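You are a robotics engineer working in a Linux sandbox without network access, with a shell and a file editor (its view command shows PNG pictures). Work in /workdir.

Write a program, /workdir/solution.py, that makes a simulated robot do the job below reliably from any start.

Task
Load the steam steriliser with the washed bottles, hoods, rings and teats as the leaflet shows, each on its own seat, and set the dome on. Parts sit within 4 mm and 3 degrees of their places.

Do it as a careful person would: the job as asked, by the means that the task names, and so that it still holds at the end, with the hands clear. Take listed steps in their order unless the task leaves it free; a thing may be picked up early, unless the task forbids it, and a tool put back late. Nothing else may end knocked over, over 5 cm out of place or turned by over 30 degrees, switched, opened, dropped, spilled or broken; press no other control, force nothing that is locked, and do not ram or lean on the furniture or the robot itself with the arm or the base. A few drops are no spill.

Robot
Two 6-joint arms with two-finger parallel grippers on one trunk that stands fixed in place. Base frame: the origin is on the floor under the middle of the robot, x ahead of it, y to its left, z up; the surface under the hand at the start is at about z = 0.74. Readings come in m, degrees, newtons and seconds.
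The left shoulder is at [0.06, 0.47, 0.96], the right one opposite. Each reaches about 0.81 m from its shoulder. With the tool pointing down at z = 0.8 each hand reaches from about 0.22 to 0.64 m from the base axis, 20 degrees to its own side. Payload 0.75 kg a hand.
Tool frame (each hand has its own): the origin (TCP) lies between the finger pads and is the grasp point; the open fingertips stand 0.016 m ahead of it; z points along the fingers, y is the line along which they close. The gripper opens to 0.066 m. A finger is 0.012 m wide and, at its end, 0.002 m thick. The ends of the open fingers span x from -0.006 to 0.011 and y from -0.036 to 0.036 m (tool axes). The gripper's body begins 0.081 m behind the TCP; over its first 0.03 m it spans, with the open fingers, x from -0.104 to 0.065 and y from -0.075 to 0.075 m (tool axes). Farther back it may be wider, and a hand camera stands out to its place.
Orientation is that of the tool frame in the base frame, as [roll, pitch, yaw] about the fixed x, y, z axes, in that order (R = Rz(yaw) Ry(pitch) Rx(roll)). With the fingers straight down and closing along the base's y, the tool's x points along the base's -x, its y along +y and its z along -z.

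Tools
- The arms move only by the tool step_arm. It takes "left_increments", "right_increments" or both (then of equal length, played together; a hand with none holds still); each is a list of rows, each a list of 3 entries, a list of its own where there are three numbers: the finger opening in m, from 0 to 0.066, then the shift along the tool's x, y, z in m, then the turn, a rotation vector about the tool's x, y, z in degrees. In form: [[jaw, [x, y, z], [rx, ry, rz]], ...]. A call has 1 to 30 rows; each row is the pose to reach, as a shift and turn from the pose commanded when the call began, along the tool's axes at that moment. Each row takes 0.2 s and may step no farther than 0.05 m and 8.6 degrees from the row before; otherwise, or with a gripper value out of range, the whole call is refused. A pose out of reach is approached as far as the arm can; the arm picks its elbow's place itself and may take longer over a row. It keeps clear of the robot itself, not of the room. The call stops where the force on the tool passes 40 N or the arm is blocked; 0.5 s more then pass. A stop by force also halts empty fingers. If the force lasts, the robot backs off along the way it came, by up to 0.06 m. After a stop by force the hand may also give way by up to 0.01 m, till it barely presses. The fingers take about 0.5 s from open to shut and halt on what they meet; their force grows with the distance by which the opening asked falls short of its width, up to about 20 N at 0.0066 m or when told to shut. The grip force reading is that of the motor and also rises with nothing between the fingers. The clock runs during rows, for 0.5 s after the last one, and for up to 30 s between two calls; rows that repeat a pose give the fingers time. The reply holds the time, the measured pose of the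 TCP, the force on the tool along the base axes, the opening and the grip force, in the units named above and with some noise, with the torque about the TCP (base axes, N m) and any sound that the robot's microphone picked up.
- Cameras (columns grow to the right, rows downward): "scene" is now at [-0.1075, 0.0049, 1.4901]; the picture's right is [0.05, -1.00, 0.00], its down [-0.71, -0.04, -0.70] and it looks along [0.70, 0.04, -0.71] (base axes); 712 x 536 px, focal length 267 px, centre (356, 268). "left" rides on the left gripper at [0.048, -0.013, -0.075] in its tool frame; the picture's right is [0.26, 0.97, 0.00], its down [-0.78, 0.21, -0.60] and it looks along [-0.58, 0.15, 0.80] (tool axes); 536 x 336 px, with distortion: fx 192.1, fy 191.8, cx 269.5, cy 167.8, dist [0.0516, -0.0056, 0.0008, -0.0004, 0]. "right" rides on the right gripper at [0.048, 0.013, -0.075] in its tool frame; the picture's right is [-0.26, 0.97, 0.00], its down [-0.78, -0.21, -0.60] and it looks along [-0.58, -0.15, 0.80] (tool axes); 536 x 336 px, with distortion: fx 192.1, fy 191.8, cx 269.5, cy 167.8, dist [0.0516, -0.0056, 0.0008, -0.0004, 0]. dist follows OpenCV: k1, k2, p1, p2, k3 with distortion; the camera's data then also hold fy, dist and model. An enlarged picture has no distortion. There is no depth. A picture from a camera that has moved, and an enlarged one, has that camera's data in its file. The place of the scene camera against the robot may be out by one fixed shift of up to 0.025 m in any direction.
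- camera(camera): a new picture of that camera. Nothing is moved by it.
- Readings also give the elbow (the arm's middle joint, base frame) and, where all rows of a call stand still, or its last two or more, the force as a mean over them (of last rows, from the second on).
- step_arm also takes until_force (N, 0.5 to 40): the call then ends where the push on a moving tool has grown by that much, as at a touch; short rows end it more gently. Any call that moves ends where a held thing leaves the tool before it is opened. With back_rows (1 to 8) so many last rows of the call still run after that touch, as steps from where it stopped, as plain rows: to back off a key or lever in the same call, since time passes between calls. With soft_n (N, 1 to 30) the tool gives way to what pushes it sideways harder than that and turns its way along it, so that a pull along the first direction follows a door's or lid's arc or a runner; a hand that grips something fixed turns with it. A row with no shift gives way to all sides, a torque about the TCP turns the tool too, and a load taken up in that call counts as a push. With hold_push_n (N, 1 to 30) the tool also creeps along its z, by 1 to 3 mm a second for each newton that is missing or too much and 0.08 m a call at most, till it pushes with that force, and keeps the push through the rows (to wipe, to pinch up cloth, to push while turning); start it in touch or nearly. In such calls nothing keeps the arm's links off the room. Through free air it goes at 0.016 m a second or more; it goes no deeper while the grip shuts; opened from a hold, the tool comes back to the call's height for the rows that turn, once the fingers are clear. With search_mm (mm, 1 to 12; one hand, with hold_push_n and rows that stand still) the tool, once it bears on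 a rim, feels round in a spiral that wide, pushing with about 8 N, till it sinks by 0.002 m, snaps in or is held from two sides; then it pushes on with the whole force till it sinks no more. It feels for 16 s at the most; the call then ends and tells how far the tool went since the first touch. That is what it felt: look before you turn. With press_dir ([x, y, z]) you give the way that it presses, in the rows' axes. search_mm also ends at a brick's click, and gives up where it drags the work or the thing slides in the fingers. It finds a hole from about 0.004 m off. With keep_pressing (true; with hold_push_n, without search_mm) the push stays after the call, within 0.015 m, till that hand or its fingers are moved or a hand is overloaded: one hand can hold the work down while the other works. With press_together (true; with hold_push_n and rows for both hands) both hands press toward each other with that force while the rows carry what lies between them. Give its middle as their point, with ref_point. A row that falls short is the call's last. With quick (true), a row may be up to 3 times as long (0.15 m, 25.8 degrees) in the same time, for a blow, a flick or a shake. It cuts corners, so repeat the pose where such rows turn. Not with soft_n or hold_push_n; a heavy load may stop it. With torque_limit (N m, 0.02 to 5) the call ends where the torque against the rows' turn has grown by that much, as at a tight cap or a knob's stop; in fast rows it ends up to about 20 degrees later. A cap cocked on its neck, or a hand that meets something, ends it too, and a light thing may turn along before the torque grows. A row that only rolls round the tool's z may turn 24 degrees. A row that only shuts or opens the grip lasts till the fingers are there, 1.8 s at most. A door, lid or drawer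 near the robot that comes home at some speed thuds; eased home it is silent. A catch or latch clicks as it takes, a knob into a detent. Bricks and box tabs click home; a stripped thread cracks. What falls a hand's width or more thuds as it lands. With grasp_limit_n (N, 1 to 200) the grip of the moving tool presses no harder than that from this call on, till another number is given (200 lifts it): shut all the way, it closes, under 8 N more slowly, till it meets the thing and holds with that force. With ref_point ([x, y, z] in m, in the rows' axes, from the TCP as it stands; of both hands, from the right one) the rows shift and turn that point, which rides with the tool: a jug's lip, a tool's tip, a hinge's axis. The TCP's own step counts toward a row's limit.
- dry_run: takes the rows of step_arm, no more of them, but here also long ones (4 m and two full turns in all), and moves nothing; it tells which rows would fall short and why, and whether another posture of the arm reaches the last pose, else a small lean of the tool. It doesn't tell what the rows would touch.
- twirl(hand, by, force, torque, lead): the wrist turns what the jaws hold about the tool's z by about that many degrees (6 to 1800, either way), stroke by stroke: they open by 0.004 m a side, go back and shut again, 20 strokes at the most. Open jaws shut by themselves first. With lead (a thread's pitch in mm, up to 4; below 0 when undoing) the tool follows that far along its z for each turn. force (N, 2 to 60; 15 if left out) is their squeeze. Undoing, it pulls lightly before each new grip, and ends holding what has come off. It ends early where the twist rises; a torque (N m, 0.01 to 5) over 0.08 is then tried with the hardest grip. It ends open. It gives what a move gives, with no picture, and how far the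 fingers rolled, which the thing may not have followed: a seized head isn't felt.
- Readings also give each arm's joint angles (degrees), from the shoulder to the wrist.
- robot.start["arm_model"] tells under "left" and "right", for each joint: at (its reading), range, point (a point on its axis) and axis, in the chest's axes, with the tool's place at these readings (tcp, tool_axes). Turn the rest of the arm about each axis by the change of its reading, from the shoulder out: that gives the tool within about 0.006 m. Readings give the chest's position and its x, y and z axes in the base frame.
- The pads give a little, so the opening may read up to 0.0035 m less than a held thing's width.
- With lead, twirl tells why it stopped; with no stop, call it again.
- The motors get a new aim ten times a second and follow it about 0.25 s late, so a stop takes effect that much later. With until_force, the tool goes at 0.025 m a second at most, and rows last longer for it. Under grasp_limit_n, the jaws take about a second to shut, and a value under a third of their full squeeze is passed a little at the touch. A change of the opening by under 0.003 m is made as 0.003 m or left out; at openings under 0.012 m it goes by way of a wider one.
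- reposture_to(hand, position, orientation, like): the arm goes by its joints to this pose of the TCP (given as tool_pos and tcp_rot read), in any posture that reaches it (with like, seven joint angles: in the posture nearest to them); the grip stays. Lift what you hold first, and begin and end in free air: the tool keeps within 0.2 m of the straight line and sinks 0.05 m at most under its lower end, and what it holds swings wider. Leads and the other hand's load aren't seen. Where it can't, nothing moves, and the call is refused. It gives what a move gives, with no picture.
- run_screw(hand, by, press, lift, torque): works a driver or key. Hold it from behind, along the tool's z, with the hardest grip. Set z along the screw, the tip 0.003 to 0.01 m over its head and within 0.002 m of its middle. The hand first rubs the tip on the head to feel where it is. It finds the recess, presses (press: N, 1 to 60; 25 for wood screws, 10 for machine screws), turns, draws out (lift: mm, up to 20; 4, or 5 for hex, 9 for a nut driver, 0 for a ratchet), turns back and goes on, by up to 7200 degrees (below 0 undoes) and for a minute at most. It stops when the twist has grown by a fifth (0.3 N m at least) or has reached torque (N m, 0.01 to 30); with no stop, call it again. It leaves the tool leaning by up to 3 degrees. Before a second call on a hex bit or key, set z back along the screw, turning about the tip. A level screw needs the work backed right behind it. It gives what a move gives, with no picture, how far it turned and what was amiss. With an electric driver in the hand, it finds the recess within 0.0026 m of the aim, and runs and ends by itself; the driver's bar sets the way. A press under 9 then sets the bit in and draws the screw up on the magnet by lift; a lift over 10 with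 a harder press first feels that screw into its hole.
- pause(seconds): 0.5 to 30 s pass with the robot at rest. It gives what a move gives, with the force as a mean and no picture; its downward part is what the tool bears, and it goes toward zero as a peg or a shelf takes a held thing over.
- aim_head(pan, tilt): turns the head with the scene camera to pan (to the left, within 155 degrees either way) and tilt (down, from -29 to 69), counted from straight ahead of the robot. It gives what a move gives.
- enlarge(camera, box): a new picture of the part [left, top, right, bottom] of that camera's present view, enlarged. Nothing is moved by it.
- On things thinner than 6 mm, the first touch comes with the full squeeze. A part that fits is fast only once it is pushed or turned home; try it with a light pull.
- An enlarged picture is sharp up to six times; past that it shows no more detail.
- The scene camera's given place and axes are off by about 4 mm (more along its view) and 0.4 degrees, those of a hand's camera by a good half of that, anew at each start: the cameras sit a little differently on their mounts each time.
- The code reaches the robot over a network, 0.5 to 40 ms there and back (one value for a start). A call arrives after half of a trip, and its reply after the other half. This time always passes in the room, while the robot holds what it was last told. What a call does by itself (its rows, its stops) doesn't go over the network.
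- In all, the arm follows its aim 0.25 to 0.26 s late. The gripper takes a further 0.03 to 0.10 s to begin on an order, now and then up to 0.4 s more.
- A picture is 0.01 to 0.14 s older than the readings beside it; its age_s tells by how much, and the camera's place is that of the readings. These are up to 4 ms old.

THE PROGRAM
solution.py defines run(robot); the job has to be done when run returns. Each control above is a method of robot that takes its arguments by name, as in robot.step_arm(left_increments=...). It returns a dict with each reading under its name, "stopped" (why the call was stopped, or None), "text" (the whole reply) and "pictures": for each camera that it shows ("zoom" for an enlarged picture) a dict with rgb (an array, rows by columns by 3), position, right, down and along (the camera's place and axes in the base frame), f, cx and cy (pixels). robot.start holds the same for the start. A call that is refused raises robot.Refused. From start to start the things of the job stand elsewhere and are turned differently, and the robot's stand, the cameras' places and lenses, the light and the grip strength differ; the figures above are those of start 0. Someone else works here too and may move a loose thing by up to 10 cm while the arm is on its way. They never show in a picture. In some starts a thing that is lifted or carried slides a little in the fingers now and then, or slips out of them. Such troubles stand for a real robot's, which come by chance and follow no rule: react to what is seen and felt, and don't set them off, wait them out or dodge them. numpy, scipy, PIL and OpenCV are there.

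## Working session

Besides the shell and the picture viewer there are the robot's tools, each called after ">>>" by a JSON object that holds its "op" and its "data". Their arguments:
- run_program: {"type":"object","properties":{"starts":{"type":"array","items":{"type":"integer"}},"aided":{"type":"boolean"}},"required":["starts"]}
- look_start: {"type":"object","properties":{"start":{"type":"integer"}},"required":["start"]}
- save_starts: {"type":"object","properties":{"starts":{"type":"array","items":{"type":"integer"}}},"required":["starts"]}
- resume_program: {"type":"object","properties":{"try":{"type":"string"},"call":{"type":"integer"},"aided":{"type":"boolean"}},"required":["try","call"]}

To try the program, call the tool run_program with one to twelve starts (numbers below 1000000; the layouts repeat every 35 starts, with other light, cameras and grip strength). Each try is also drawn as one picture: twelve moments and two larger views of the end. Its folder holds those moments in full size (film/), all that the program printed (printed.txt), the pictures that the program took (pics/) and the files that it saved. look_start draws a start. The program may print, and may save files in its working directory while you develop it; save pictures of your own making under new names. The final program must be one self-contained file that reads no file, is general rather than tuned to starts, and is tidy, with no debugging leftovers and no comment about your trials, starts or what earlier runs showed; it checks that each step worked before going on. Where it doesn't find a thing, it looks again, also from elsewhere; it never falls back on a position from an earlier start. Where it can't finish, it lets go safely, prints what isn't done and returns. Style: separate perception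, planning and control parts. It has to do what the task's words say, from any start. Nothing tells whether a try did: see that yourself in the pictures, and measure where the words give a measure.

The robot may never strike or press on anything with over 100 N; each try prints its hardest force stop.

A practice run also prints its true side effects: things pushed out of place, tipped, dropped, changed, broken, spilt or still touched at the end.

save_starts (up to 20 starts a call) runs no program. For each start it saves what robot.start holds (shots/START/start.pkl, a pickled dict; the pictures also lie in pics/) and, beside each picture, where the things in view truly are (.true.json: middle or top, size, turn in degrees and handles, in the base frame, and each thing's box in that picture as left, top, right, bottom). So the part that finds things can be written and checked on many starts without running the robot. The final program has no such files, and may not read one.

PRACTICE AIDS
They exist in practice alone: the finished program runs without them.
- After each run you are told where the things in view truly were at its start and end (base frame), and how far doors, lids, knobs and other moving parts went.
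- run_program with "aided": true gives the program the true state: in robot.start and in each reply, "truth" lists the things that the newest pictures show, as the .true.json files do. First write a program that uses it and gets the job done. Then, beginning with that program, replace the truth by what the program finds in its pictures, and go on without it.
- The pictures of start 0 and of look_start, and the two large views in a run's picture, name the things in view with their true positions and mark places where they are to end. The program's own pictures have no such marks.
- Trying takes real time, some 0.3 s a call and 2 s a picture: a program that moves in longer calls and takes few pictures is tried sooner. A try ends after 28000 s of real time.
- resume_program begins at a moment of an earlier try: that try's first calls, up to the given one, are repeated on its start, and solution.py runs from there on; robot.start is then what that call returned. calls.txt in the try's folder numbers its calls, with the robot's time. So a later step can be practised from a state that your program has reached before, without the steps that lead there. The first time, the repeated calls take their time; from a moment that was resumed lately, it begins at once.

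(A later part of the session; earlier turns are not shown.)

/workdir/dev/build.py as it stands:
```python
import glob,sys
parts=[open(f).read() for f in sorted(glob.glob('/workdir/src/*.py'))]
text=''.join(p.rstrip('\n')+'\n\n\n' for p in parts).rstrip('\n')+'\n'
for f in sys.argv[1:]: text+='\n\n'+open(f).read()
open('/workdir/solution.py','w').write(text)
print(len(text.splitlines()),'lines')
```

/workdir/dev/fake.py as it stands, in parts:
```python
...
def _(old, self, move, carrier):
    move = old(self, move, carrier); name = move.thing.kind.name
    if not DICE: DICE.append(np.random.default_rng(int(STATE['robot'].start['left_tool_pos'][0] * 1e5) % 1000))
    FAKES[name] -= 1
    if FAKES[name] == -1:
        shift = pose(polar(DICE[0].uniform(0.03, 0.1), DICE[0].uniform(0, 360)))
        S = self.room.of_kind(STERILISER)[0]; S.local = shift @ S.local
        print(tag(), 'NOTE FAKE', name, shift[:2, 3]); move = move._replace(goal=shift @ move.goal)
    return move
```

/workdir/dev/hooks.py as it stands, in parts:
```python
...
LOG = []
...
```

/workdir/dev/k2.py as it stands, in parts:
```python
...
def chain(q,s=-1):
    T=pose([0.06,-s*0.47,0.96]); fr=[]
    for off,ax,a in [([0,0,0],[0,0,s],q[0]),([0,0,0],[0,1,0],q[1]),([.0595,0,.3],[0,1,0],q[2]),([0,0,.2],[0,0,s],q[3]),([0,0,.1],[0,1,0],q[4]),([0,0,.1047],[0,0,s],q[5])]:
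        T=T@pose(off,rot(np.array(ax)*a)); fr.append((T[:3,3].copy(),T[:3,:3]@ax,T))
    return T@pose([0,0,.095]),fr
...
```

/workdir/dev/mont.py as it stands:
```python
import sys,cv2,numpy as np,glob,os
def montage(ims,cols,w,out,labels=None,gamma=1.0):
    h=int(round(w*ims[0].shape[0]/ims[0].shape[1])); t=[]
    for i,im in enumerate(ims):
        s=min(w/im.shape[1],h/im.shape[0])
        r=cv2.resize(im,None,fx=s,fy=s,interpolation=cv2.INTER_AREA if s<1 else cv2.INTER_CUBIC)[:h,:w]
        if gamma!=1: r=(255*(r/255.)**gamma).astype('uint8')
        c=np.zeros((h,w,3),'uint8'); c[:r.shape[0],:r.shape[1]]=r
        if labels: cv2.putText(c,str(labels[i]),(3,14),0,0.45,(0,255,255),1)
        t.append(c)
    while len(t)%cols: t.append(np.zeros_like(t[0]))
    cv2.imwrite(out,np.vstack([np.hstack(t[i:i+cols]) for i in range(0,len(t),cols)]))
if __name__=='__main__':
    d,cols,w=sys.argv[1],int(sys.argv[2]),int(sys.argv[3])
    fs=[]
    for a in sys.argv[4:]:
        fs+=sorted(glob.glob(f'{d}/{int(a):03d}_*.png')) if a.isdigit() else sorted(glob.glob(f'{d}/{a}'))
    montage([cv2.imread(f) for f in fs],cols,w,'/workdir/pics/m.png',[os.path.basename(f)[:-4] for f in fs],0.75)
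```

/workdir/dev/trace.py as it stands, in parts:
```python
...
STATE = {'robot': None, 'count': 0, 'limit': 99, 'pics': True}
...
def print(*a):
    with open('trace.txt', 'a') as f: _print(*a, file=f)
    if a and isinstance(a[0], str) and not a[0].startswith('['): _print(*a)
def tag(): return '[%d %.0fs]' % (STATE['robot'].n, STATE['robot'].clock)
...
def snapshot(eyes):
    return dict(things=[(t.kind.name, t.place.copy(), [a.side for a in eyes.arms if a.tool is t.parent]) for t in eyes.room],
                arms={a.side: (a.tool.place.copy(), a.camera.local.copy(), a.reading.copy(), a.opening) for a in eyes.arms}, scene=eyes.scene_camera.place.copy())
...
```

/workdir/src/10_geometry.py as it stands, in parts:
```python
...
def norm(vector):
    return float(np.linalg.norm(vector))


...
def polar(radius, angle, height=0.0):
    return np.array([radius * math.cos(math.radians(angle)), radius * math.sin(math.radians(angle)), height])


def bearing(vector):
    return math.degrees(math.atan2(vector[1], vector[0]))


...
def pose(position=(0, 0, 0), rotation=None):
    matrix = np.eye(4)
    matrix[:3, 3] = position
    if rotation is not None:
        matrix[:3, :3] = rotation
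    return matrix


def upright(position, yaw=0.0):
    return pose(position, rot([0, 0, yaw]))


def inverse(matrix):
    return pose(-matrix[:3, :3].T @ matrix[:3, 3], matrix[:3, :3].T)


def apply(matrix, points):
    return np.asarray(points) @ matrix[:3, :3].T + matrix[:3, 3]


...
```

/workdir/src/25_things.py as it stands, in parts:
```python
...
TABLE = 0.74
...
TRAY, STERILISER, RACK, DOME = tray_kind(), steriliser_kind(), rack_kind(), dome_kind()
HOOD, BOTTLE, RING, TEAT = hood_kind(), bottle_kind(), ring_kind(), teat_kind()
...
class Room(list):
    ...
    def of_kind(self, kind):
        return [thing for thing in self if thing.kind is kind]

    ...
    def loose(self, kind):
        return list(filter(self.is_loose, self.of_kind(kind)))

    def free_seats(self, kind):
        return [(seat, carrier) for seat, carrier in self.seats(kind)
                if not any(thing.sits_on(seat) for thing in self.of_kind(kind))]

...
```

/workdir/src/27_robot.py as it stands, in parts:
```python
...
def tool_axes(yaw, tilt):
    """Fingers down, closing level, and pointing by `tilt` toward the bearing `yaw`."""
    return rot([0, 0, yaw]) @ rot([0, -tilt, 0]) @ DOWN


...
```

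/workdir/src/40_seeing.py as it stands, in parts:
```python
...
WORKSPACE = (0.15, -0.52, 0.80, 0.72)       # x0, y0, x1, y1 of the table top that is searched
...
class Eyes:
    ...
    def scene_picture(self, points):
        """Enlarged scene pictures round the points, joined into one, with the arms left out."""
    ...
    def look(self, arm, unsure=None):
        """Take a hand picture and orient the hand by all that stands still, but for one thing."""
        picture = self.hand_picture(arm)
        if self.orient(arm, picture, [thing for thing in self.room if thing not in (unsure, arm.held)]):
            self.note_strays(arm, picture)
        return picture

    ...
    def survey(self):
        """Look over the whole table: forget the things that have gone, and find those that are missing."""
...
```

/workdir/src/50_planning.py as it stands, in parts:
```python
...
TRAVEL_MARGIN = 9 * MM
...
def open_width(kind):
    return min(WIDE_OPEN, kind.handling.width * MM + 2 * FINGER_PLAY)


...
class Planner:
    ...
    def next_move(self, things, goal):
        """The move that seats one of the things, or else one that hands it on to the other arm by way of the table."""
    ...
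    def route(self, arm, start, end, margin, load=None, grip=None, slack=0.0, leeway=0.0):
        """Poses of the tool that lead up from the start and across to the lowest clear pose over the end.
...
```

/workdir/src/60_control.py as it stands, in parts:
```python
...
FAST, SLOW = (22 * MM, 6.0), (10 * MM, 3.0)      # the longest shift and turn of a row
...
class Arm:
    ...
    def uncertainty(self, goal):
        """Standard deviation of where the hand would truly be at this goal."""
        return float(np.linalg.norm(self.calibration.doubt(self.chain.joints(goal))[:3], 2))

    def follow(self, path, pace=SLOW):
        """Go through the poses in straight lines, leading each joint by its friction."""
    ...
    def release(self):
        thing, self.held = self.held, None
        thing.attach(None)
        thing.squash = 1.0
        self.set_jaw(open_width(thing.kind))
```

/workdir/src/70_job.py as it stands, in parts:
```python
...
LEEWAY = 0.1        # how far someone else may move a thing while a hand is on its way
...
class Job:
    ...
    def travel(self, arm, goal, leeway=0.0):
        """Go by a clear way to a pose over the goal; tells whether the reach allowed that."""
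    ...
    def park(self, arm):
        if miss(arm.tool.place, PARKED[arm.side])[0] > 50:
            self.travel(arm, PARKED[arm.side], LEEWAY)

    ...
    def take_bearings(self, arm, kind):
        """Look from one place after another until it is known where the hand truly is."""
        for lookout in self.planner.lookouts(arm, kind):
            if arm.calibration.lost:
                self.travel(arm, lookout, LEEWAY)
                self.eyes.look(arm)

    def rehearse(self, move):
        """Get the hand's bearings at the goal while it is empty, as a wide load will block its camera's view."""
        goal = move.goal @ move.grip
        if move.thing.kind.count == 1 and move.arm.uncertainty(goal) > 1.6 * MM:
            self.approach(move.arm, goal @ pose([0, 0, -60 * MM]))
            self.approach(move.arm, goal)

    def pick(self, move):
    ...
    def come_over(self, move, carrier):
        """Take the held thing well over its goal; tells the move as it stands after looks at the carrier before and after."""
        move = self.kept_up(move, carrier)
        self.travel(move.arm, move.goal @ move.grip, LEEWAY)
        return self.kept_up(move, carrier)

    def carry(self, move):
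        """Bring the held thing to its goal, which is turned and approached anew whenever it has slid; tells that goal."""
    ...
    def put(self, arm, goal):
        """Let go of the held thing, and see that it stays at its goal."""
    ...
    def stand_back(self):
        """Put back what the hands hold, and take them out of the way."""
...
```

```bash
cd /workdir && cat src/10_geometry.py src/20_outline.py
```

```text
# =====================================================================================
# Geometry
# =====================================================================================

MM = 0.001
UP = np.array([0.0, 0.0, 1.0])


def norm(vector):
    return float(np.linalg.norm(vector))


def wrap(angle, period=360.0):
    return (angle + period / 2) % period - period / 2


def polar(radius, angle, height=0.0):
    return np.array([radius * math.cos(math.radians(angle)), radius * math.sin(math.radians(angle)), height])


def bearing(vector):
    return math.degrees(math.atan2(vector[1], vector[0]))


def rot(vector):
    """Rotation matrix of a rotation vector."""
    return cv2.Rodrigues(np.radians(np.asarray(vector, float)))[0]


def rot_vector(matrix):
    return np.degrees(Rotation.from_matrix(matrix).as_rotvec())


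def pose(position=(0, 0, 0), rotation=None):
    matrix = np.eye(4)
    matrix[:3, 3] = position
    if rotation is not None:
        matrix[:3, :3] = rotation
    return matrix


def upright(position, yaw=0.0):
    return pose(position, rot([0, 0, yaw]))


def inverse(matrix):
    return pose(-matrix[:3, :3].T @ matrix[:3, 3], matrix[:3, :3].T)


def apply(matrix, points):
    return np.asarray(points) @ matrix[:3, :3].T + matrix[:3, 3]


def raised(matrix, height):
    return pose(matrix[:3, 3] + height * UP, matrix[:3, :3])


def at_height(matrix, height):
    return raised(matrix, height - matrix[2, 3])


def twisted(matrix, change):
    """The pose after a shift and a turn about its own origin, both in the outer frame's axes."""
    return pose(matrix[:3, 3] + change[:3], rot(change[3:]) @ matrix[:3, :3])


def difference(a, b):
    """The twist that leads from pose b to pose a."""
    return np.r_[a[:3, 3] - b[:3, 3], rot_vector(a[:3, :3] @ b[:3, :3].T)]


def between(start, end, share):
    return twisted(start, difference(end, start) * share)


def miss(place, goal):
    """How far a pose is from a goal: sideways and in height (mm), in tilt and in yaw."""
    step = difference(goal, place)
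    return np.array([norm(step[:2]) / MM, abs(step[2]) / MM, norm(step[3:5]), abs(step[5])])


def doubt(shift=0.0, height=0.0, tilt=0.0, yaw=0.0):
    """Columns of the twists by which a pose may be off, at one standard deviation (mm, degrees)."""
    spreads = np.array([shift * MM, shift * MM, height * MM, tilt, tilt, yaw])
    return np.diag(spreads)[:, spreads > 0]


def about(point, twists):
    """The same twists, turning about a point that lies so far from the origin."""
    return np.r_[twists[:3] + np.cross(point, np.radians(twists[3:]), axis=0), twists[3:]]


def tilt_of(matrix):
    return math.degrees(math.acos(np.clip(matrix[2, 2], -1, 1)))


class Frame:
    """A pose that may ride on another frame."""

    squash = 1.0        # how far a grip has narrowed it along its y axis

    def __init__(self, local, parent=None):
        self.local, self.parent = local, parent

    @property
    def place(self):
        return self.local if self.parent is None else self.parent.place @ self.local

    @property
    def position(self):
        return self.place[:3, 3]

    def attach(self, parent):
        self.local = self.place if parent is None else inverse(parent.place) @ self.place
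        self.parent = parent


# =====================================================================================
# Shapes: the edges that a thing shows to a camera, and what it hides
# =====================================================================================

# An edge is told by a contrast: weights of log red, green and blue, and the step that counts as sure.
GREEN, PURPLE, LILAC, AMBER, SLATE, WHITE, DARK, BRIGHT, LINE = range(9)
CONTRASTS = np.array([
    [-1.0, 1.0, 0.0, 0.12],
    [0.0, -1.0, 1.0, 0.16],
    [0.0, -1.0, 1.0, 0.08],
    [1.0, 0.0, -1.0, 0.35],
    [-1.0, 0.0, 1.0, 0.30],
    [1.0, -1.0, 0.0, 0.16],
    [-0.33, -0.34, -0.33, 0.35],
    [0.33, 0.34, 0.33, 0.25],
    [0.33, 0.34, 0.33, 0.10],
])
Edges = namedtuple("Edges", "points tangents outward kinds facing")


def revolve(radial, axial, angles):
    return np.stack(np.broadcast_arrays(radial * np.cos(angles), radial * np.sin(angles), axial), -1)


def spread(length, spacing):
    count = max(1, int(length / spacing + 0.5))
    return (np.arange(count) + 0.5) / count


class Circle:
    """A circular edge round a vertical axis; `outward` is (radial, axial) and points off the colour."""

    def __init__(self, radius, height, kind, outward=(1, 0), centre=(0, 0), spacing=3, face=(0, 1)):
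        angles = 2 * np.pi * spread(2 * np.pi * radius, spacing)
        self.points = (revolve(radius, height, angles) + [*centre, 0]) * MM
        self.tangents = revolve(1.0, 0.0, angles + np.pi / 2)
        self.outward = revolve(*outward, angles)
        self.face = revolve(*face, angles)
        self.kinds = np.full(len(angles), kind)

    def edges(self, eye):
        facing = np.sum(self.face * (eye - self.points), 1) > 0
        return Edges(self.points, self.tangents, self.outward, self.kinds, facing)


class Lathe:
    """Outline of a turned shape. The profile (radius, height in mm) runs outward, up and inward."""

    def __init__(self, profile, kind, centre=(0, 0), spacing=3):
        self.profile = np.array(profile, float) * MM
        self.centre = np.array([*centre, 0.0]) * MM
        self.kind = kind
        steps = np.diff(self.profile, axis=0)
        lengths = np.linalg.norm(steps, axis=1)
        normals = np.c_[steps[:, 1], -steps[:, 0]] / lengths[:, None]
        corners = []
        for i in range(1, len(steps)):
            if steps[i - 1, 0] * steps[i, 1] > steps[i - 1, 1] * steps[i, 0]:
                angles = 2 * np.pi * spread(2 * np.pi * self.profile[i, 0], spacing * MM)
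                corners.append([revolve(*self.profile[i], angles), revolve(1.0, 0.0, angles + np.pi / 2),
                                revolve(*normals[i - 1], angles), revolve(*normals[i], angles)])
        self.corners = [np.concatenate(column) for column in zip(*corners)]
        self.walls = np.array([[*(self.profile[i] + share * steps[i]), *normals[i], side]
                               for i in np.flatnonzero(normals[:, 0] > 0.05)
                               for share in spread(lengths[i], spacing * MM) for side in (-1, 1)])

    def edges(self, eye):
        eye = eye - self.centre
        points, tangents, before, after = self.corners
        grazed = (np.sum(before * (eye - points), 1) > 0) != (np.sum(after * (eye - points), 1) > 0)
        radius, height, radial, axial, side = self.walls.T
        cosine = (radial * radius - axial * (eye[2] - height)) / (radial * max(math.hypot(*eye[:2]), 1e-6))
        angles = math.atan2(eye[1], eye[0]) + side * np.arccos(np.clip(cosine, -1, 1))
        points = np.r_[points, revolve(radius, height, angles)] + self.centre
        return Edges(points, np.r_[tangents, revolve(-axial, radial, angles)],
                     np.r_[before + after, revolve(radial, axial, angles)],
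                     np.full(len(points), self.kind), np.r_[grazed, np.abs(cosine) < 0.95])


class Block:
    """Outline of a square shape. The profile is (half width, height) in mm, from the bottom up."""

    def __init__(self, profile, kind, spacing=2):
        self.kind = kind
        profile = np.array([(0, profile[0][1]), *profile, (0, profile[-1][1])], float)
        steps = np.diff(profile, axis=0)
        normals = np.c_[steps[:, 1], -steps[:, 0]] / np.linalg.norm(steps, axis=1, keepdims=True)
        rows = []
        for side in np.arange(4) * np.pi / 2:
            def corner(level, turn):
                return revolve(profile[level, 0] * math.sqrt(2), profile[level, 1], side + turn * np.pi / 4)

            for i in range(1, len(profile) - 1):
                face = revolve(*normals[i], side)
                rows.append([corner(i, -1), corner(i, 1), revolve(*normals[i - 1], side), face])
                if i < len(profile) - 2:
                    rows.append([corner(i, 1), corner(i + 1, 1), face, revolve(*normals[i], side + np.pi / 2)])
        self.samples = np.array([[(start + share * (end - start)) * MM, (end - start) / norm(end - start), one, other]
                                 for start, end, one, other in rows for share in spread(norm(end - start), spacing)])

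    def edges(self, eye):
        points, tangents, one, other = np.moveaxis(self.samples, 1, 0)
        grazed = (np.sum(one * (eye - points), 1) > 0) != (np.sum(other * (eye - points), 1) > 0)
        return Edges(points, tangents, one + other, np.full(len(points), self.kind), grazed)


class Wire:
    """Straight edges, each given as (start, end, outward) in mm."""

    def __init__(self, segments, kind, spacing=1.5):
        self.kind = kind
        self.samples = np.array([[(start + share * (end - start)) * MM, (end - start) / norm(end - start), outward]
                                 for start, end, outward in np.array(segments, float)
                                 for share in spread(norm(end - start), spacing)])

    def edges(self, eye):
        points, tangents, outward = np.moveaxis(self.samples, 1, 0)
        return Edges(points, tangents, outward, np.full(len(points), self.kind), np.ones(len(points), bool))


def solid(profile, centre=(0, 0), hollow=False):
    """Rows (x, y, z0, z1, r0, r1, hollow) of the cone frusta under a profile."""
    return [[*centre, z0, z1, r0, r1, hollow] for (r0, z0), (r1, z1) in zip(profile, profile[1:]) if z1 > z0]


def hidden_by(frusta, points, eye):
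    """Which of the points cannot be seen from the eye for the frusta."""
    x, y, z0, z1, r0, r1, hollow = frusta.T[:, None, :]
    ray = eye - points
    rise = np.where(np.abs(ray[:, 2:]) < 1e-9, 1e-9, ray[:, 2:])
    skin = 1.5 * MM / np.linalg.norm(ray, axis=1, keepdims=True)
    enter, leave = np.sort([(z0 - points[:, 2:]) / rise, (z1 - points[:, 2:]) / rise], axis=0)
    enter, leave = np.maximum(enter, skin), np.minimum(leave, 1.0)
    slope = (r1 - r0) / (z1 - z0)
    radius = r0 + slope * (points[:, 2:] - z0) - 0.4 * MM * (1 - hollow)
    dx, dy = points[:, :1] - x, points[:, 1:2] - y
    a = ray[:, :1] ** 2 + ray[:, 1:2] ** 2 - (slope * rise) ** 2
    b = dx * ray[:, :1] + dy * ray[:, 1:2] - radius * slope * rise
    nearest = np.clip(-b / np.where(a > 1e-12, a, 1e-12), enter, leave)
    depth = np.array([(a * t + 2 * b) * t + dx**2 + dy**2 - radius**2 for t in (enter, nearest, leave)])
    return ((enter < leave) & (depth.min(0) < 0) & ((hollow == 0) | (depth.max(0) > 0))).any(1)


class Shape:
    """What a thing looks like. Opaque frusta hide all edges, clear ones those of other things."""

    def __init__(self, features, opaque=(), clear=()):
        self.features = features
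        self.opaque, self.body = (np.array(rows, float).reshape(-1, 7) * ([MM] * 6 + [1])
                                  for rows in (opaque, [*opaque, *clear]))
        points = np.r_[self.edges(np.array([1.0, 0.0, 1.0])).points, self.body[:, [4, 1, 2]], self.body[:, [5, 1, 3]]]
        self.middle = (points[:, 2].min() + points[:, 2].max()) / 2 * UP
        self.radius = np.linalg.norm(points - self.middle, axis=1).max()

    def edges(self, eye):
        return Edges(*(np.concatenate(column) for column in zip(*(each.edges(eye) for each in self.features))))
```

```bash
cd /workdir && cat src/27_robot.py src/30_fitting.py
```

```text
# =====================================================================================
# The robot: its hand, its joints, and the errors of both
# =====================================================================================

SIDES = ("left", "right")
WIDE_OPEN = 0.066
PAD = np.array([3.5, 0.0, 12.0]) * MM       # where the fingers touch what they hold, in the tool's frame
DOWN = np.diag([-1.0, 1.0, -1.0])
# The hand as stacks of rectangles (z, x0, x1, y0, y1) in mm; a finger's y counts outward from the opening.
FINGER = [(16, -1.6, 8.6, 0, 2.2), (-30, -17.6, 19, 4.4, 21), (-50, -25, 31, 6, 29), (-81, -20, 24, 6, 29)]
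HAND_BODY = [
    [(-81, -18, 20, -75, 75), (-104, -20, 22, -75, 75)],
    [(-81, -18, 20, -42, 42), (-104, -34, 36, -42, 42)],
    [(-104, -32, 32, -32, 32), (-230, -32, 32, -32, 32)],
    [(-96, -108, -30, -23, 23), (-145, -113, -30, -23, 23)],
]
HAND_CAMERA = [(-68, 46, 60, 5, 23), (-80, 42, 66, 4, 25), (-100, 30, 58, 4, 25)]      # mirrored on the left hand
# The deck on which the arms stand overhangs the table. It is described as a disc so wide that its edge is straight.
DECK_EDGE, DECK_UNDERSIDE, DECK_TOP, DECK_RADIUS = 0.18, 0.78, 0.82, 200.0
DECK = np.array([[DECK_EDGE - DECK_RADIUS, 0, DECK_UNDERSIDE, DECK_TOP, DECK_RADIUS, DECK_RADIUS, 0]])


def tool_axes(yaw, tilt):
    """Fingers down, closing level, and pointing by `tilt` toward the bearing `yaw`."""
    return rot([0, 0, yaw]) @ rot([0, -tilt, 0]) @ DOWN


def tool_yaw(place):
    return bearing(place[:3, 1]) - 90


def prisms(stack):
    corners = [[(x, y, z) for x in (x0, x1) for y in (y0, y1)] for z, x0, x1, y0, y1 in stack]
    return [np.array([lower, upper], float) * MM for lower, upper in zip(corners, corners[1:])]


def finger_prisms(opening):
    return [(prism + [0, opening / 2, 0]) * [1, side, 1] for prism in prisms(FINGER) for side in (-1, 1)]


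def hand_prisms(side, opening):
    camera = [prism * [1, -1 if side == "left" else 1, 1] for prism in prisms(HAND_CAMERA)]
    return finger_prisms(opening) + camera + [prism for stack in HAND_BODY for prism in prisms(stack)]


@functools.lru_cache(maxsize=None)
def hand_points(side, opening, spacing=10 * MM):
    """Points over the surface of the hand."""
    points = []
    for prism in hand_prisms(side, opening):
        corners = prism.reshape(2, 2, 2, 3)
        counts = [2 + int(np.abs(np.diff(corners, axis=axis)).max() / spacing) for axis in range(3)]
        shares = np.stack(np.meshgrid(*(np.linspace(0, 1, count) for count in counts)), -1).reshape(-1, 3)
        shares = shares[np.any(shares % 1 == 0, 1)]
        weights = np.stack([1 - shares, shares], -1)
        points.append(np.einsum("ni,nj,nk,ijkc->nc", weights[:, 0], weights[:, 1], weights[:, 2], corners))
    return np.concatenate(points)


def fingertip_shape(opening):
    """The edges of the fingers' ends as the hand's own camera sees them."""
    edges = [((-17.6, 4.35, -30), (-1.6, 0, 15), (-1, 0, 0)), ((-0.6, 0, 16), (7.6, 0, 15.9), (0, 0, 1)),
             ((8.6, 2.2, 15), (13.8, 12.6, -10), (1, 0.5, 0.3))]
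    out = np.array([[0, 1, 0], [0, 1, 0], [0, 0, 0]]) * opening / 2 / MM
    return Shape([Wire([(np.array(edge) + out) * [1, side, 1] for edge in edges for side in (-1, 1)], DARK)])


class Chain:
    """The joints of one arm: turret, shoulder, elbow, forearm roll, wrist pitch and wrist roll."""

    OFFSETS = np.array([[0, 0, 0], [0, 0, 0], [0.0595, 0, 0.3], [0, 0, 0.2], [0, 0, 0.1], [0, 0, 0.1047]])
    HAND, UPPER, FORE = 0.1997, math.hypot(0.0595, 0.3), 0.3
    MASSES = [(1, (0.02, 0, 0.2), 0.8), (2, (0, 0, 0.1), 0.33), (3, (0, 0, 0.06), 0.41), (4, (0, 0, 0.04), 0.12),
              (5, (-0.015, 0, -0.015), 0.55)]
    USUAL_TORQUES = np.array([1.0, 6.0, 3.0, 0.5, 0.5, 0.1])

    def __init__(self, side, start):
        model, used = start["arm_model"][side], [0, 1, 3, 4, 5, 6]
        self.shoulder = np.array(model["point"][1]) + start["chest position"]
        self.limits = np.array(model["range"], float)[used]
        self.sign = math.copysign(1, model["axis"][0][2])
        self.axes = np.array([[0, 0, self.sign], [0, 1, 0], [0, 1, 0], [0, 0, self.sign], [0, 1, 0], [0, 0, self.sign]])

    def links(self, joints):
        """The poses of the six links and of the tool."""
        links = [pose(self.shoulder)]
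        for offset, axis, angle in zip(self.OFFSETS, self.axes, joints):
            links.append(links[-1] @ pose(offset, rot(axis * angle)))
        return np.array(links[1:] + [links[-1] @ pose([0, 0, self.HAND - self.OFFSETS[-1, 2]])])

    def stretch(self, place):
        """Distance from the shoulder to the wrist."""
        return norm(place[:3, 3] - self.HAND * place[:3, 2] - self.shoulder)

    def joints(self, place):
        """Joint angles for a pose of the tool, elbow up; a pose out of reach gives a straight arm."""
        wrist = place[:3, 3] - self.HAND * place[:3, 2] - self.shoulder
        bend = math.acos(np.clip((wrist @ wrist - self.UPPER**2 - self.FORE**2) / (2 * self.UPPER * self.FORE), -1, 1))
        lean = (math.atan2(math.hypot(*wrist[:2]), wrist[2])
                - math.atan2(self.FORE * math.sin(bend), self.UPPER + self.FORE * math.cos(bend)))
        crank = math.atan2(self.OFFSETS[2, 0], self.OFFSETS[2, 2])
        rest = (rot([0, 0, bearing(wrist)]) @ rot([0, math.degrees(lean + bend), 0])).T @ place[:3, :3]
        return np.degrees([self.sign * math.atan2(wrist[1], wrist[0]), lean - crank, bend + crank,
                           self.sign * math.atan2(rest[1, 2], rest[0, 2]), math.acos(np.clip(rest[2, 2], -1, 1)),
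                           self.sign * math.atan2(rest[2, 1], -rest[2, 0])])

    @staticmethod
    def cramped(joints, slack=0.0):
        """Whether the wrist is so straight, or so far bent back, that the forearm would have to whirl."""
        return joints[4] < 13 + slack or abs(joints[3]) > 128 - slack

    def joint_axes(self, links):
        return np.einsum("jab,jb->ja", links[:6, :3, :3], self.axes)

    def loads(self, links):
        """Gravity's torque on each joint, as a share of what is usual for that joint."""
        moments = np.zeros((6, 3))
        for link, centre, mass in self.MASSES:
            moments[:link + 1] += 9.81 * mass * (apply(links[link], centre) - links[:link + 1, :3, 3])
        axes = self.joint_axes(links)
        return (moments[:, 0] * axes[:, 1] - moments[:, 1] * axes[:, 0]) / self.USUAL_TORQUES


class Calibration:
    """Kalman filter for how far the hand truly lies from where the motors read it.

    Its unknowns have unit variance: a small shift and turn of every link, an offset, a sag and a wobble of
    every joint, and a rest that holds only near the posture in which it was seen.
    """

    BASE, LINK, REST = doubt(15, 15, 0.4, 0.5), doubt(1.5, 1.5, 0.3, 0.3), doubt(1.0, 1.0, 0.2, 0.2)
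    OFFSET, SAG, WOBBLE = 2.0, np.array([0, 1.0, 1.0, 1.0, 1.0, 0.3]), 0.7
    REST_FADES_OVER = 40.0

    def __init__(self, chain):
        self.chain = chain
        self.seen_at = np.zeros(6)
        size = self.slopes(self.seen_at).shape[1]
        self.mean, self.covariance, self.lost = np.zeros(size), np.eye(size), True

    def slopes(self, joints):
        """The twist of the tool that each unknown causes."""
        links = self.chain.links(joints)
        frames = np.r_[[pose(self.chain.shoulder)], links]
        levers = np.radians(links[-1, :3, 3] - frames[:, :3, 3])
        spatial = np.zeros((len(frames), 6, 6))
        spatial[:, :3, :3] = spatial[:, 3:, 3:] = frames[:, :3, :3]
        spatial[:, :3, 3:] = np.cross(frames[:, :3, :3], levers[:, :, None], axis=1)
        turns = np.einsum("jab,jb->aj", spatial[1:7, :, 3:], self.chain.axes)
        gains = (self.OFFSET, self.SAG * self.chain.loads(links),
                 self.WOBBLE * np.sin(np.radians(joints)), self.WOBBLE * np.cos(np.radians(joints)))
        return np.hstack([spatial[0] @ self.BASE, *(spatial[1:] @ self.LINK), *(turns * gain for gain in gains), self.REST])

    def belief(self, joints):
        """Mean and covariance of the unknowns in this posture."""
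        keep = np.ones(len(self.mean))
        keep[-6:] = 0.98 * math.exp(-norm(joints - self.seen_at) / self.REST_FADES_OVER)
        return self.mean * keep, self.covariance * np.outer(keep, keep) + np.diag(1 - keep**2)

    def error(self, joints):
        return self.slopes(joints) @ self.belief(joints)[0]

    def doubt(self, joints):
        slopes = self.slopes(joints)
        return np.linalg.cholesky(slopes @ self.belief(joints)[1] @ slopes.T)

    def learn(self, joints, fit):
        """Take in a fit of the tool's pose that was made with doubt(joints) as its unknowns."""
        mean, covariance = self.belief(joints)
        gain = covariance @ np.linalg.solve(self.doubt(joints), self.slopes(joints)).T
        self.mean = mean + gain @ fit.change
        self.covariance = covariance - gain @ (np.eye(6) - fit.covariance) @ gain.T
        self.seen_at, self.lost = joints, False


class Friction:
    """Kalman filters for how far each joint comes to rest from its command, by load and way of travel."""

    FIRST_GUESS = [[0, 0, -0.15, 0], [0, 0.6, -0.2, -0.4], [0, 0, -0.2, -0.2],
                   [0, 0.3, -0.25, 0], [0, -0.6, -0.25, 0], [0, 0, -0.3, 0]]
    SPREADS = np.array([0.5, 0.5, 0.15, 0.2])
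    SCATTER = np.array([0.06, 0.15, 0.2, 0.2, 0.2, 0.2])

    def __init__(self):
        self.mean = np.array(self.FIRST_GUESS, float)
        self.covariance = np.tile(np.diag(self.SPREADS**2), (6, 1, 1))

    @staticmethod
    def features(loads, ways):
        return np.stack([np.ones(6), loads, ways, ways * np.abs(loads)], 1)

    def lag(self, loads, ways):
        return np.sum(self.mean * self.features(loads, ways), 1)

    def learn(self, loads, ways, lag, travel):
        for j, features in enumerate(self.features(loads, ways)):
            drift = self.SCATTER[j] * (0.5 + min(travel / 20, 1.0))
            self.covariance[j] += np.diag([drift, 0.1 * drift, 0.2 * drift, 0]) ** 2
            if ways[j]:
                gain = self.covariance[j] @ features / (features @ self.covariance[j] @ features + self.SCATTER[j] ** 2)
                self.mean[j] += gain * (lag[j] - self.mean[j] @ features)
                self.covariance[j] -= np.outer(gain, features @ self.covariance[j])


# =====================================================================================
# Perception: fitting shapes to pictures
# =====================================================================================

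EDGE_NOISE = 1.0    # pixels; generous, since neighbouring edge points err alike
Fit = namedtuple("Fit", "local change covariance spread found expected")


def camera_pose(data):
    axes = np.array([data["right"], data["down"], data["along"]]).T
    return pose(data["position"], Rotation.from_matrix(axes).as_matrix())


class Picture:
    """A picture with its lens and the frame of the camera that took it."""

    def __init__(self, data, camera):
        self.camera = camera
        self.rgb = cv2.GaussianBlur(np.asarray(data["rgb"], np.float32), (0, 0), 0.7)
        self.size = np.array(self.rgb.shape[1::-1])
        self.focal = np.array([data["f"], data.get("fy", data["f"])], float)
        self.centre = np.array([data["cx"], data["cy"]], float) - 0.5
        self.distortion = np.array(data.get("dist", np.zeros(5)), float)
        self.covered = np.zeros(self.rgb.shape[:2], np.uint8)

    def project(self, points):
        """Pixels of points given in the camera's frame."""
        flat = points[..., :2] / np.maximum(points[..., 2:], 1e-3)
        if self.distortion.any():
            x, y = np.moveaxis(flat, -1, 0)
            k1, k2, p1, p2, k3 = self.distortion
            r2 = np.minimum(x * x + y * y, 4.0)
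            gain = 1 + r2 * (k1 + r2 * (k2 + r2 * k3))
            flat = np.stack([x * gain + 2 * p1 * x * y + p2 * (r2 + 2 * x * x),
                             y * gain + p1 * (r2 + 2 * y * y) + 2 * p2 * x * y], -1)
        return flat * self.focal + self.centre

    def sample(self, pixels):
        """Colours at a two-dimensional array of pixel places."""
        return cv2.remap(self.rgb, pixels.astype(np.float32), None, cv2.INTER_LINEAR, borderMode=cv2.BORDER_REPLICATE)

    def shows(self, pixels, border=3):
        inside = np.all((pixels >= border) & (pixels <= self.size - 1 - border), -1)
        column, row = np.moveaxis(np.clip(pixels, 0, self.size - 1).astype(int), -1, 0)
        return inside & (self.covered[row, column] == 0)

    def cover(self, points):
        """Leave out the part of the picture behind a convex body."""
        points = apply(inverse(self.camera.place), points)
        points = points[points[:, 2] > 5 * MM]
        if len(points) > 2:
            hull = cv2.convexHull(np.clip(self.project(points), -9000, 9000).astype(np.int32))
            cv2.fillConvexPoly(self.covered, hull, 1)
            cv2.polylines(self.covered, [hull], True, 1, 5)


def in_line(one, other, eye):
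    """Whether two things may overlap as seen from the eye."""
    rays = [apply(thing.place, thing.shape.middle) - eye for thing in (one, other)]
    lengths = [norm(ray) for ray in rays]
    widths = [math.asin(1.2 * thing.shape.radius / length) if length > 1.2 * thing.shape.radius else math.pi
              for thing, length in zip((one, other), lengths)]
    return math.acos(np.clip(rays[0] @ rays[1] / lengths[0] / lengths[1], -1, 1)) < sum(widths)


class Outline:
    """The edge points of a thing that a picture should show, with the other things in the way."""

    def __init__(self, picture, thing, others=(), most=None):
        self.picture, self.thing = picture, thing
        place, eye = self.place(), picture.camera.position
        own_eye = np.linalg.inv(place)[:3, 3]
        edges = thing.shape.edges(own_eye)
        index = np.flatnonzero(edges.facing)
        seen = apply(place, edges.points[index])
        index = index[(seen[:, 2] > 10 * MM) & picture.shows(picture.project(seen))]
        index = index[~hidden_by(thing.shape.opaque, edges.points[index], own_eye)]
        index = index[~hidden_by(DECK, apply(thing.place, edges.points[index]), eye)]
        for other in others:
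            if len(index) and other is not thing and in_line(thing, other, eye):
                into = inverse(other.place)
                index = index[~hidden_by(other.shape.body, apply(into @ thing.place, edges.points[index]), apply(into, eye))]
        if most and len(index) > most:
            index = index[np.linspace(0, len(index) - 1, most).astype(int)]
        self.points, self.kinds = edges.points[index], edges.kinds[index]
        self.pixels = self.project()
        along, out = (picture.project(apply(place, self.points + 0.1 * MM * way[index])) - self.pixels
                      for way in (edges.tangents, edges.outward))
        normals = along[:, ::-1] * [1, -1] / np.maximum(np.linalg.norm(along, axis=1, keepdims=True), 1e-9)
        self.normals = normals * np.where(np.sum(normals * out, 1, keepdims=True) < 0, -1, 1)

    def __len__(self):
        return len(self.points)

    def place(self):
        return inverse(self.picture.camera.place) @ self.thing.place * [1, self.thing.squash, 1, 1]

    def project(self):
        return self.picture.project(apply(self.place(), self.points))

    def evidence(self, pixels, gap=2.0):
        """How well (-1 to 1) the colours either side of each edge point agree, for rows of shifted outlines."""
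        weights = CONTRASTS[self.kinds]
        inner, outer = (self.picture.sample(pixels + side * gap * self.normals) + 8 for side in (-1, 1))
        step = np.einsum("mnc,nc->mn", np.log(inner / outer), (weights[:, :3] / weights[:, 3:]).astype(np.float32))
        return np.clip(step, -1, 1) * (self.kinds != LINE) * self.picture.shows(pixels)

    def match(self, reach):
        """Look across each edge for the like edge in the picture: its offset in pixels and how sure it is."""
        step = 0.5 if reach <= 6 else 1.0
        gap, half = int(2 / step), int(1 / step)
        offsets = np.arange(-int(reach / step) - gap - 1, int(reach / step) + gap + 2) * step
        sideways = self.normals[:, None, ::-1] * [1, -1]
        track = self.pixels[:, None] + offsets[:, None] * self.normals[:, None]
        colours = sum(self.picture.sample(track + side * sideways) for side in (-1, 0, 1)) / 3
        weights = CONTRASTS[self.kinds]
        level = np.sum(np.log(colours + 8) * weights[:, None, :3], -1) / weights[:, 3:]
        before, here, after = level[:, :-2 * gap], level[:, gap:-gap], level[:, 2 * gap:]
        slope = np.linalg.norm(colours[:, 2 * half:] - colours[:, :-2 * half], axis=2)[:, gap - half:half - gap]
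        line = (self.kinds == LINE)[:, None]
        strength = np.where(line, before + after - 2 * here, slope)
        sure = np.clip(np.where(line, np.minimum(before, after) - here, before - after), 0, 1)
        offsets = offsets[gap + 1:-gap - 1]
        left, mid, right = strength[:, :-2], strength[:, 1:-1], strength[:, 2:]
        sure = sure[:, 1:-1] * ((mid >= left) & (mid > right))
        merit = sure * np.sqrt(np.maximum(mid, 0)) * np.exp(-0.7 * (offsets / reach) ** 2)
        pick = np.arange(len(merit)), merit.argmax(1)
        bend = np.maximum(2 * mid[pick] - left[pick] - right[pick], 1e-6)
        return offsets[pick[1]] + step * np.clip((right[pick] - left[pick]) / (2 * bend), -0.5, 0.5), sure[pick]


def rough_change(outlines, slopes, start):
    """Search a grid along the unknowns that move the outlines most; also tells the grid's step in pixels."""
    stacked = np.concatenate(slopes)
    _, sizes, ways = np.linalg.svd(stacked.reshape(-1, stacked.shape[2]) / math.sqrt(len(stacked)), full_matrices=False)
    count = min(3, int(np.sum(sizes > 1.5)))
    if count == 0:
        return start, 0.0
    step = max(2.0, (np.prod(5 * sizes[:count]) / 4000) ** (1 / count))
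    axes = [np.arange(-int(2.5 * size / step + 0.5), int(2.5 * size / step + 0.5) + 1) * step / size for size in sizes[:count]]
    shifts = (np.stack(np.meshgrid(*axes), -1).reshape(-1, count) - ways[:count] @ start) @ ways[:count]
    score = sum(outline.evidence(outline.pixels + np.einsum("nak,mk->mna", slope, shifts), max(2.0, 0.7 * step)).sum(1)
                for outline, slope in zip(outlines, slopes))
    return start + shifts[np.argmax(score / len(stacked) - 0.01 * np.sum((start + shifts) ** 2, 1))], step


def robust_update(across, offsets, sure, change, scale):
    """The step of the unknowns that best explains the edges' offsets, heeding outliers little; with its information."""
    update = np.zeros(len(change))
    for width in (2 * scale, 1.5 * scale, scale, scale):
        weight = sure**2 / (1 + ((offsets - across @ update) / width) ** 2) ** 2 / max(EDGE_NOISE, scale) ** 2
        information = across.T @ (weight[:, None] * across) + np.eye(len(change))
        update = np.linalg.solve(information, across.T @ (weight * offsets) - change)
    return update, information


def locate(frame, unknowns, pictures, shown, others, start=None):
    """Fit a frame (a thing, or what carries the camera) so that the things `shown` match the pictures.

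    `unknowns` are the twists by which the frame may be off; a seventh row is its squash. The frame itself is left
    as it was. The fit tells, for each thing shown, how many edge points were expected and how many were found.
    """
    home, squash, size = frame.local, frame.squash, unknowns.shape[1]

    def linearise(change, most=None):
        outlines, moves = None, []
        for twist in (change + 1e-3 * np.eye(size + 1, size, -1)) @ unknowns.T:
            frame.local, frame.squash = twisted(home, twist[:6]), squash + twist[6:].sum()
            if outlines is None:
                outlines = list(filter(len, (Outline(picture, thing, others, most) for picture in pictures for thing in shown)))
            else:
                moves.append([(outline.project() - outline.pixels) / 1e-3 for outline in outlines])
        frame.local, frame.squash = home, squash
        return outlines, [np.stack(move, -1) for move in zip(*moves)]

    found, expected = Counter(), Counter()
    nothing = Fit(home, np.zeros(size), np.eye(size), np.linalg.norm(unknowns, axis=1), found, expected)
    change = nothing.change if start is None else start
    outlines, slopes = linearise(change, max(20, 200 // max(len(shown), 1)))
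    if not outlines:
        return nothing
    change, step = rough_change(outlines, slopes, change)
    for reach in [reach for reach in (18, 12, 8) if reach < 3 * step] + [5, 3, 2]:
        for _ in range(3):
            outlines, slopes = linearise(change)
            if not outlines:
                return nothing
            offsets, sure = np.concatenate([outline.match(reach) for outline in outlines], axis=1)
            across = np.concatenate([np.einsum("nak,na->nk", slope, o.normals) for o, slope in zip(outlines, slopes)])
            update, information = robust_update(across, offsets, sure, change, max(0.5, reach / 4))
            change = change + update
            if np.sqrt(np.mean((across @ update) ** 2)) < reach / 6:
                break
    hits = (sure > 0.4) & (np.abs(offsets - across @ update) < 1.2)
    for outline, hit in zip(outlines, np.split(hits, np.cumsum([len(outline) for outline in outlines]))):
        found[outline.thing] += int(hit[outline.kinds != LILAC].sum())
        expected[outline.thing] += int(np.sum(outline.kinds != LILAC))
    covariance = np.linalg.inv(information)
    return Fit(twisted(home, unknowns[:6] @ change), change, covariance, np.sqrt(np.diag(unknowns @ covariance @ unknowns.T)),
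               found, expected)


def support(fit):
    """The share of the expected edge points that a fit found."""
    return sum(fit.found.values()) / max(sum(fit.expected.values()), 12)


def scan(picture, kind, region, height, rotation=None, coarseness=1, tile=20):
    """Places in a region (x0, y0, x1, y1) where the picture looks like a thing of this kind, best first."""
    xs, ys = (np.arange(region[axis], region[axis + 2], 3 * MM * coarseness) for axis in (0, 1))
    score = np.zeros((len(xs), len(ys)), np.float32)
    into = inverse(picture.camera.place)
    for i, j in itertools.product(range(0, len(xs), tile), range(0, len(ys), tile)):
        spots = np.stack(np.meshgrid(xs[i:i + tile], ys[j:j + tile], [height], indexing="ij"), -1).reshape(-1, 3)
        probe = Thing(kind, pose(spots.mean(0), rotation), shape=kind.mark)
        outline = Outline(picture, probe, most=48)
        if len(outline) >= 12:
            points = apply(outline.place(), outline.points) + ((spots - probe.position) @ into[:3, :3].T)[:, None]
            block = score[i:i + tile, j:j + tile]
            evidence = outline.evidence(picture.project(points), 2.5 * coarseness)
            block[:] = evidence.sum(1).reshape(block.shape) / max(len(outline), 30)
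    peaks = np.argwhere((score >= cv2.dilate(score, np.ones((7, 7)))) & (score > 0.2))
    return sorted(((float(score[i, j]), pose([xs[i], ys[j], height], rotation)) for i, j in peaks), key=lambda peak: -peak[0])
```

```bash
cd /workdir && cp -r src old/src_ctx11a && python3 - <<'E'
import json,glob
f=sorted(glob.glob('shots/21/pics/*scene*.true.json'))[0]
d=json.load(open(f)); print(type(d)); 
L=d if isinstance(d,list) else list(d.values())[0]
for t in L[:4]: print(t)
E
sed -n 40,80p dev/common.py; head -5 runs/038_start90/calls.txt | cut -c1-200; ls runs/038_start90/pics | head -30 | tr '\n' ' '; df -h /workdir | tail -1
```

```text
<class 'dict'>
                frame.local=home; Jp=np.array(Jp).T; Jg=np.zeros((len(o),len(free)))
                if t.kind.name in base:
                    allp=t.shape.edges(eye).points; idx=[np.argmin(np.abs(allp-p).sum(1)) for p in o.points]
                    for i,a in enumerate(alts):
                        q=a[t.kind.name].edges(eye).points
                        if len(q)==len(allp): Jg[:,i]=np.sum((pic.project(apply(o.place(),q[idx]))-o.pixels)*o.normals,1)/1e-4
                w=sure**2/(1+(off/max(.6,reach/2))**2)**2
                A+=Jp.T@(w[:,None]*Jp); B+=Jp.T@(w[:,None]*Jg); bp+=Jp.T@(w*off); H+=Jg.T@(w[:,None]*Jg); g+=Jg.T@(w*off)
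                st.append((np.sqrt((w*off**2).sum()/(w.sum()+1e-9)),((sure>.4)&(abs(off)<1.2)).mean()))
            Ai=np.linalg.inv(A); H-=B.T@Ai@B; g-=B.T@Ai@bp; keep.append((frame,U,Ai,B,bp))
        d=np.linalg.solve(H,g)
        for k,x in zip(free,d): G[k]+=x
        for frame,U,Ai,B,bp in keep: frame.local=twisted(frame.local,U@(Ai@(bp-B@d)))
    print('rms,support',np.mean(st,0)); print(', '.join(f'{k}={G[k]:.2f}({s:.2f})' for k,s in zip(free,np.sqrt(np.diag(np.linalg.inv(H))))))
def pic_files(run,log):
    calls=[e for e in log if e[0]=='call' and e[2] in('camera','enlarge')]
    files=sorted((f for f in glob.glob(run+'/pics/*.png') if not os.path.basename(f).startswith('000')),key=lambda f:int(os.path.basename(f).split('_')[0]))
    return {c[1]:(c,f) for c,f in zip(calls,files)}
def data_of(entry):
    c,f=entry; (k,d),=c[4]['pictures'].items()
    return {**d,'rgb':cv2.imread(f)[:,:,::-1].copy()}
def restore(snap,entry):
    """things, tools, picture of a logged state"""
    side=entry[0][3]['camera']; tools={s:Frame(v[0].copy()) for s,v in snap['arms'].items()}
    things=[]
    for n,p,par in snap['things']:
        t=Thing(KINDS[n],p.copy())
        if par: t.attach(tools[par[0]])
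        things.append(t)
    pic=Picture(data_of(entry),Frame(snap['arms'][side][1].copy(),tools[side]))
    for prism in finger_prisms(snap['arms'][side][3]): pic.cover(apply(tools[side].place,prism.reshape(-1,3)))
    return things,tools,pic
def scene_of(run,log,n,snap):
    P=pic_files(run,log); es=[]
    while n in P and P[n][0][2]=='enlarge': es.insert(0,P[n]); n-=1
    ds=[data_of(e) for e in es]
    cols=sum(d['cy']==ds[0]['cy'] for d in ds)
    d={**ds[0],'rgb':np.vstack([np.hstack([d['rgb'] for d in ds[i:i+cols]]) for i in range(0,len(ds),cols)])}
    return Picture(d,Frame(snap['scene'].copy()))
def things_of(snap): return Room(Thing(KINDS[n],p.copy()) for n,p,_ in snap['things'])
1 4.4 s step_arm
2 9.8 s step_arm
3 9.8 s enlarge
4 9.8 s enlarge
5 9.8 s enlarge
000_left.json 000_left.png 000_right.json 000_right.png 000_scene.json 000_scene.png 004_zoom.json 004_zoom.png 005_zoom.json 005_zoom.png 006_zoom.json 006_zoom.png 007_zoom.json 007_zoom.png 008_zoom.json 008_zoom.png 009_zoom.json 009_zoom.png 010_zoom.json 010_zoom.png 011_zoom.json 011_zoom.png 014_left.json 014_left.png 017_left.json 017_left.png 019_left.json 019_left.png 021_left.json 021_left.png /dev/vda        252G   11G   71G  14% /Traceback (most recent call last):
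  File "<stdin>", line 5, in <module>
TypeError: 'float' object is not subscriptable
```

```bash
cd /workdir && f=$(ls shots/21/pics/*scene*.true.json | head -1); python3 -c "
import json;d=json.load(open('$f'))
for k,v in d.items(): print(k, str(v)[:500])"; cat dev/mont.py
```

```text
time_s 0.0
things [{'name': 'steam steriliser', 'centre': [0.526, 0.05, 0.832], 'size': [0.232, 0.232, 0.185], 'yaw': -90.0, 'tilt': 0, 'foot_top_z': [0.74, 0.925], 'box': [294, 206, 360, 270]}, {'name': 'purple washed hood', 'centre': [0.561, 0.466, 0.767], 'size': [0.05, 0.05, 0.047], 'yaw': -90.0, 'tilt': 0, 'foot_top_z': [0.744, 0.791], 'box': [202, 234, 219, 251]}, {'name': 'purple washed ring', 'centre': [0.487, 0.466, 0.754], 'size': [0.046, 0.046, 0.02], 'yaw': -90.0, 'tilt': 0, 'foot_top_z': [0.744, 0.76
import sys,cv2,numpy as np,glob,os
def montage(ims,cols,w,out,labels=None,gamma=1.0):
    h=int(round(w*ims[0].shape[0]/ims[0].shape[1])); t=[]
    for i,im in enumerate(ims):
        s=min(w/im.shape[1],h/im.shape[0])
        r=cv2.resize(im,None,fx=s,fy=s,interpolation=cv2.INTER_AREA if s<1 else cv2.INTER_CUBIC)[:h,:w]
        if gamma!=1: r=(255*(r/255.)**gamma).astype('uint8')
        c=np.zeros((h,w,3),'uint8'); c[:r.shape[0],:r.shape[1]]=r
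        if labels: cv2.putText(c,str(labels[i]),(3,14),0,0.45,(0,255,255),1)
        t.append(c)
    while len(t)%cols: t.append(np.zeros_like(t[0]))
    cv2.imwrite(out,np.vstack([np.hstack(t[i:i+cols]) for i in range(0,len(t),cols)]))
if __name__=='__main__':
    d,cols,w=sys.argv[1],int(sys.argv[2]),int(sys.argv[3])
    fs=[]
    for a in sys.argv[4:]:
        fs+=sorted(glob.glob(f'{d}/{int(a):03d}_*.png')) if a.isdigit() else sorted(glob.glob(f'{d}/{a}'))
    montage([cv2.imread(f) for f in fs],cols,w,'/workdir/pics/m.png',[os.path.basename(f)[:-4] for f in fs],0.75)
```

```bash
cd /workdir && cat > dev/spill.py <<'E'
# ---- development (aided): let parts fall on their way, and record how they land
FALLEN = []
Job.look_round = lambda self, arm, unsure: self.eyes.look(arm, unsure)
def let_fall(job, move, carrier, rng):
    arm = move.arm; goal = move.goal @ move.grip; u = rng.uniform(0.1, 1.5)
    margin = TRAVEL_MARGIN + 2 * max(arm.uncertainty(arm.tool.place), arm.uncertainty(goal))
    path, _ = job.planner.route(arm, arm.tool.place, goal, margin, arm.held, inverse(arm.held.local), leeway=LEEWAY)
    arm.follow(path[:max(1, int(u * len(path)))], FAST)
    if u > 1.25: job.travel(arm, goal)
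    print(tag(), 'LET FALL', arm.held.kind.name, 'u %.2f' % u, arm.held.position)
    arm.release()
def spill(job, rng, plan):
    robot = STATE['robot']; job.stand_back(); job.eyes.survey()
    T = lambda name: [t for t in robot.truth if name in t['name']]
    off = job.room[0].position - np.r_[T('steam')[0]['centre'][:2], TABLE]
    for kind, seated, dropped in plan:
        for i in range(seated + dropped):
          try:
            job.stand_back()
            things = [t for t in job.room.loose(kind) if t not in FALLEN]
            seats = sorted(job.room.free_seats(kind), key=lambda s: -norm(s[0][:3, 3] - job.arms[0].chain.shoulder))
            seat, carrier = seats[max(0, i - seated) % len(seats)]
            move = job.planner.next_move(things, seat)
            if move is None: continue
            move.arm.jaw = open_width(kind); job.take_bearings(move.arm, kind); job.rehearse(move); job.pick(move)
            if i < seated:
                job.put(move.arm, job.carry(job.come_over(move, carrier))); continue
            arm, thing = move.arm, move.thing
            let_fall(job, move, carrier, rng); job.room.remove(thing); job.park(arm)
            x0, y0, x1, y1 = WORKSPACE
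            pic = job.eyes.scene_picture([(x, y, z) for x in (x0, x1) for y in (y0, y1) for z in (TABLE, TABLE + 0.1)])
            robot.camera(camera='scene'); known = [apply(t.place, t.shape.middle) for t in job.room.of_kind(kind)]
            new = sorted(T(kind.name), key=lambda t: -min([norm((t['centre'] + off - k)[:2]) for k in known], default=0))
            t = new[0]; c = t['centre'] + off; n = robot.n - 1
            LOG.append(('state', n, 'fallen', snapshot(job.eyes), t, off, robot.truth))
            print('FELL', n, kind.name, 'at', (c - job.room[0].position).round(3), 'tilt', t['tilt'])
            thing.parent, thing.local = None, upright(c - thing.shape.middle); job.room.append(thing); FALLEN.append(thing)
            yaw = bearing(c - arm.chain.shoulder); view = pose(c - polar(0.05, yaw) + [0, 0, 0.06], tool_axes(yaw, 15))
            job.travel(arm, view); job.eyes.look(arm, thing); LOG.append(('state', robot.n, 'fallen view', snapshot(job.eyes), t, off))
          except Setback as s: print('setback', s)
def _run(robot):
    seed = int(robot.start['left_tool_pos'][0] * 1e5) + int(robot.start['right_tool_pos'][1] * -1e4); rng = np.random.default_rng(seed); STATE['pics'] = False
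    PLANS = [[(HOOD, 0, 4), (BOTTLE, 0, 3)], [(HOOD, 4, 0), (BOTTLE, 1, 3)], [(HOOD, 1, 3), (RING, 0, 0)], [(RACK, 1, 0), (RING, 1, 3), (TEAT, 0, 4)], [(RACK, 1, 0), (RING, 0, 4), (TEAT, 0, 4)]]
    spill(Job(robot), rng, PLANS[MODE[seed % len(MODE)]])
MODE = [3, 4]
E
python3 dev/build.py dev/hooks.py dev/trace.py dev/spill.py
```

```text
2003 lines
```

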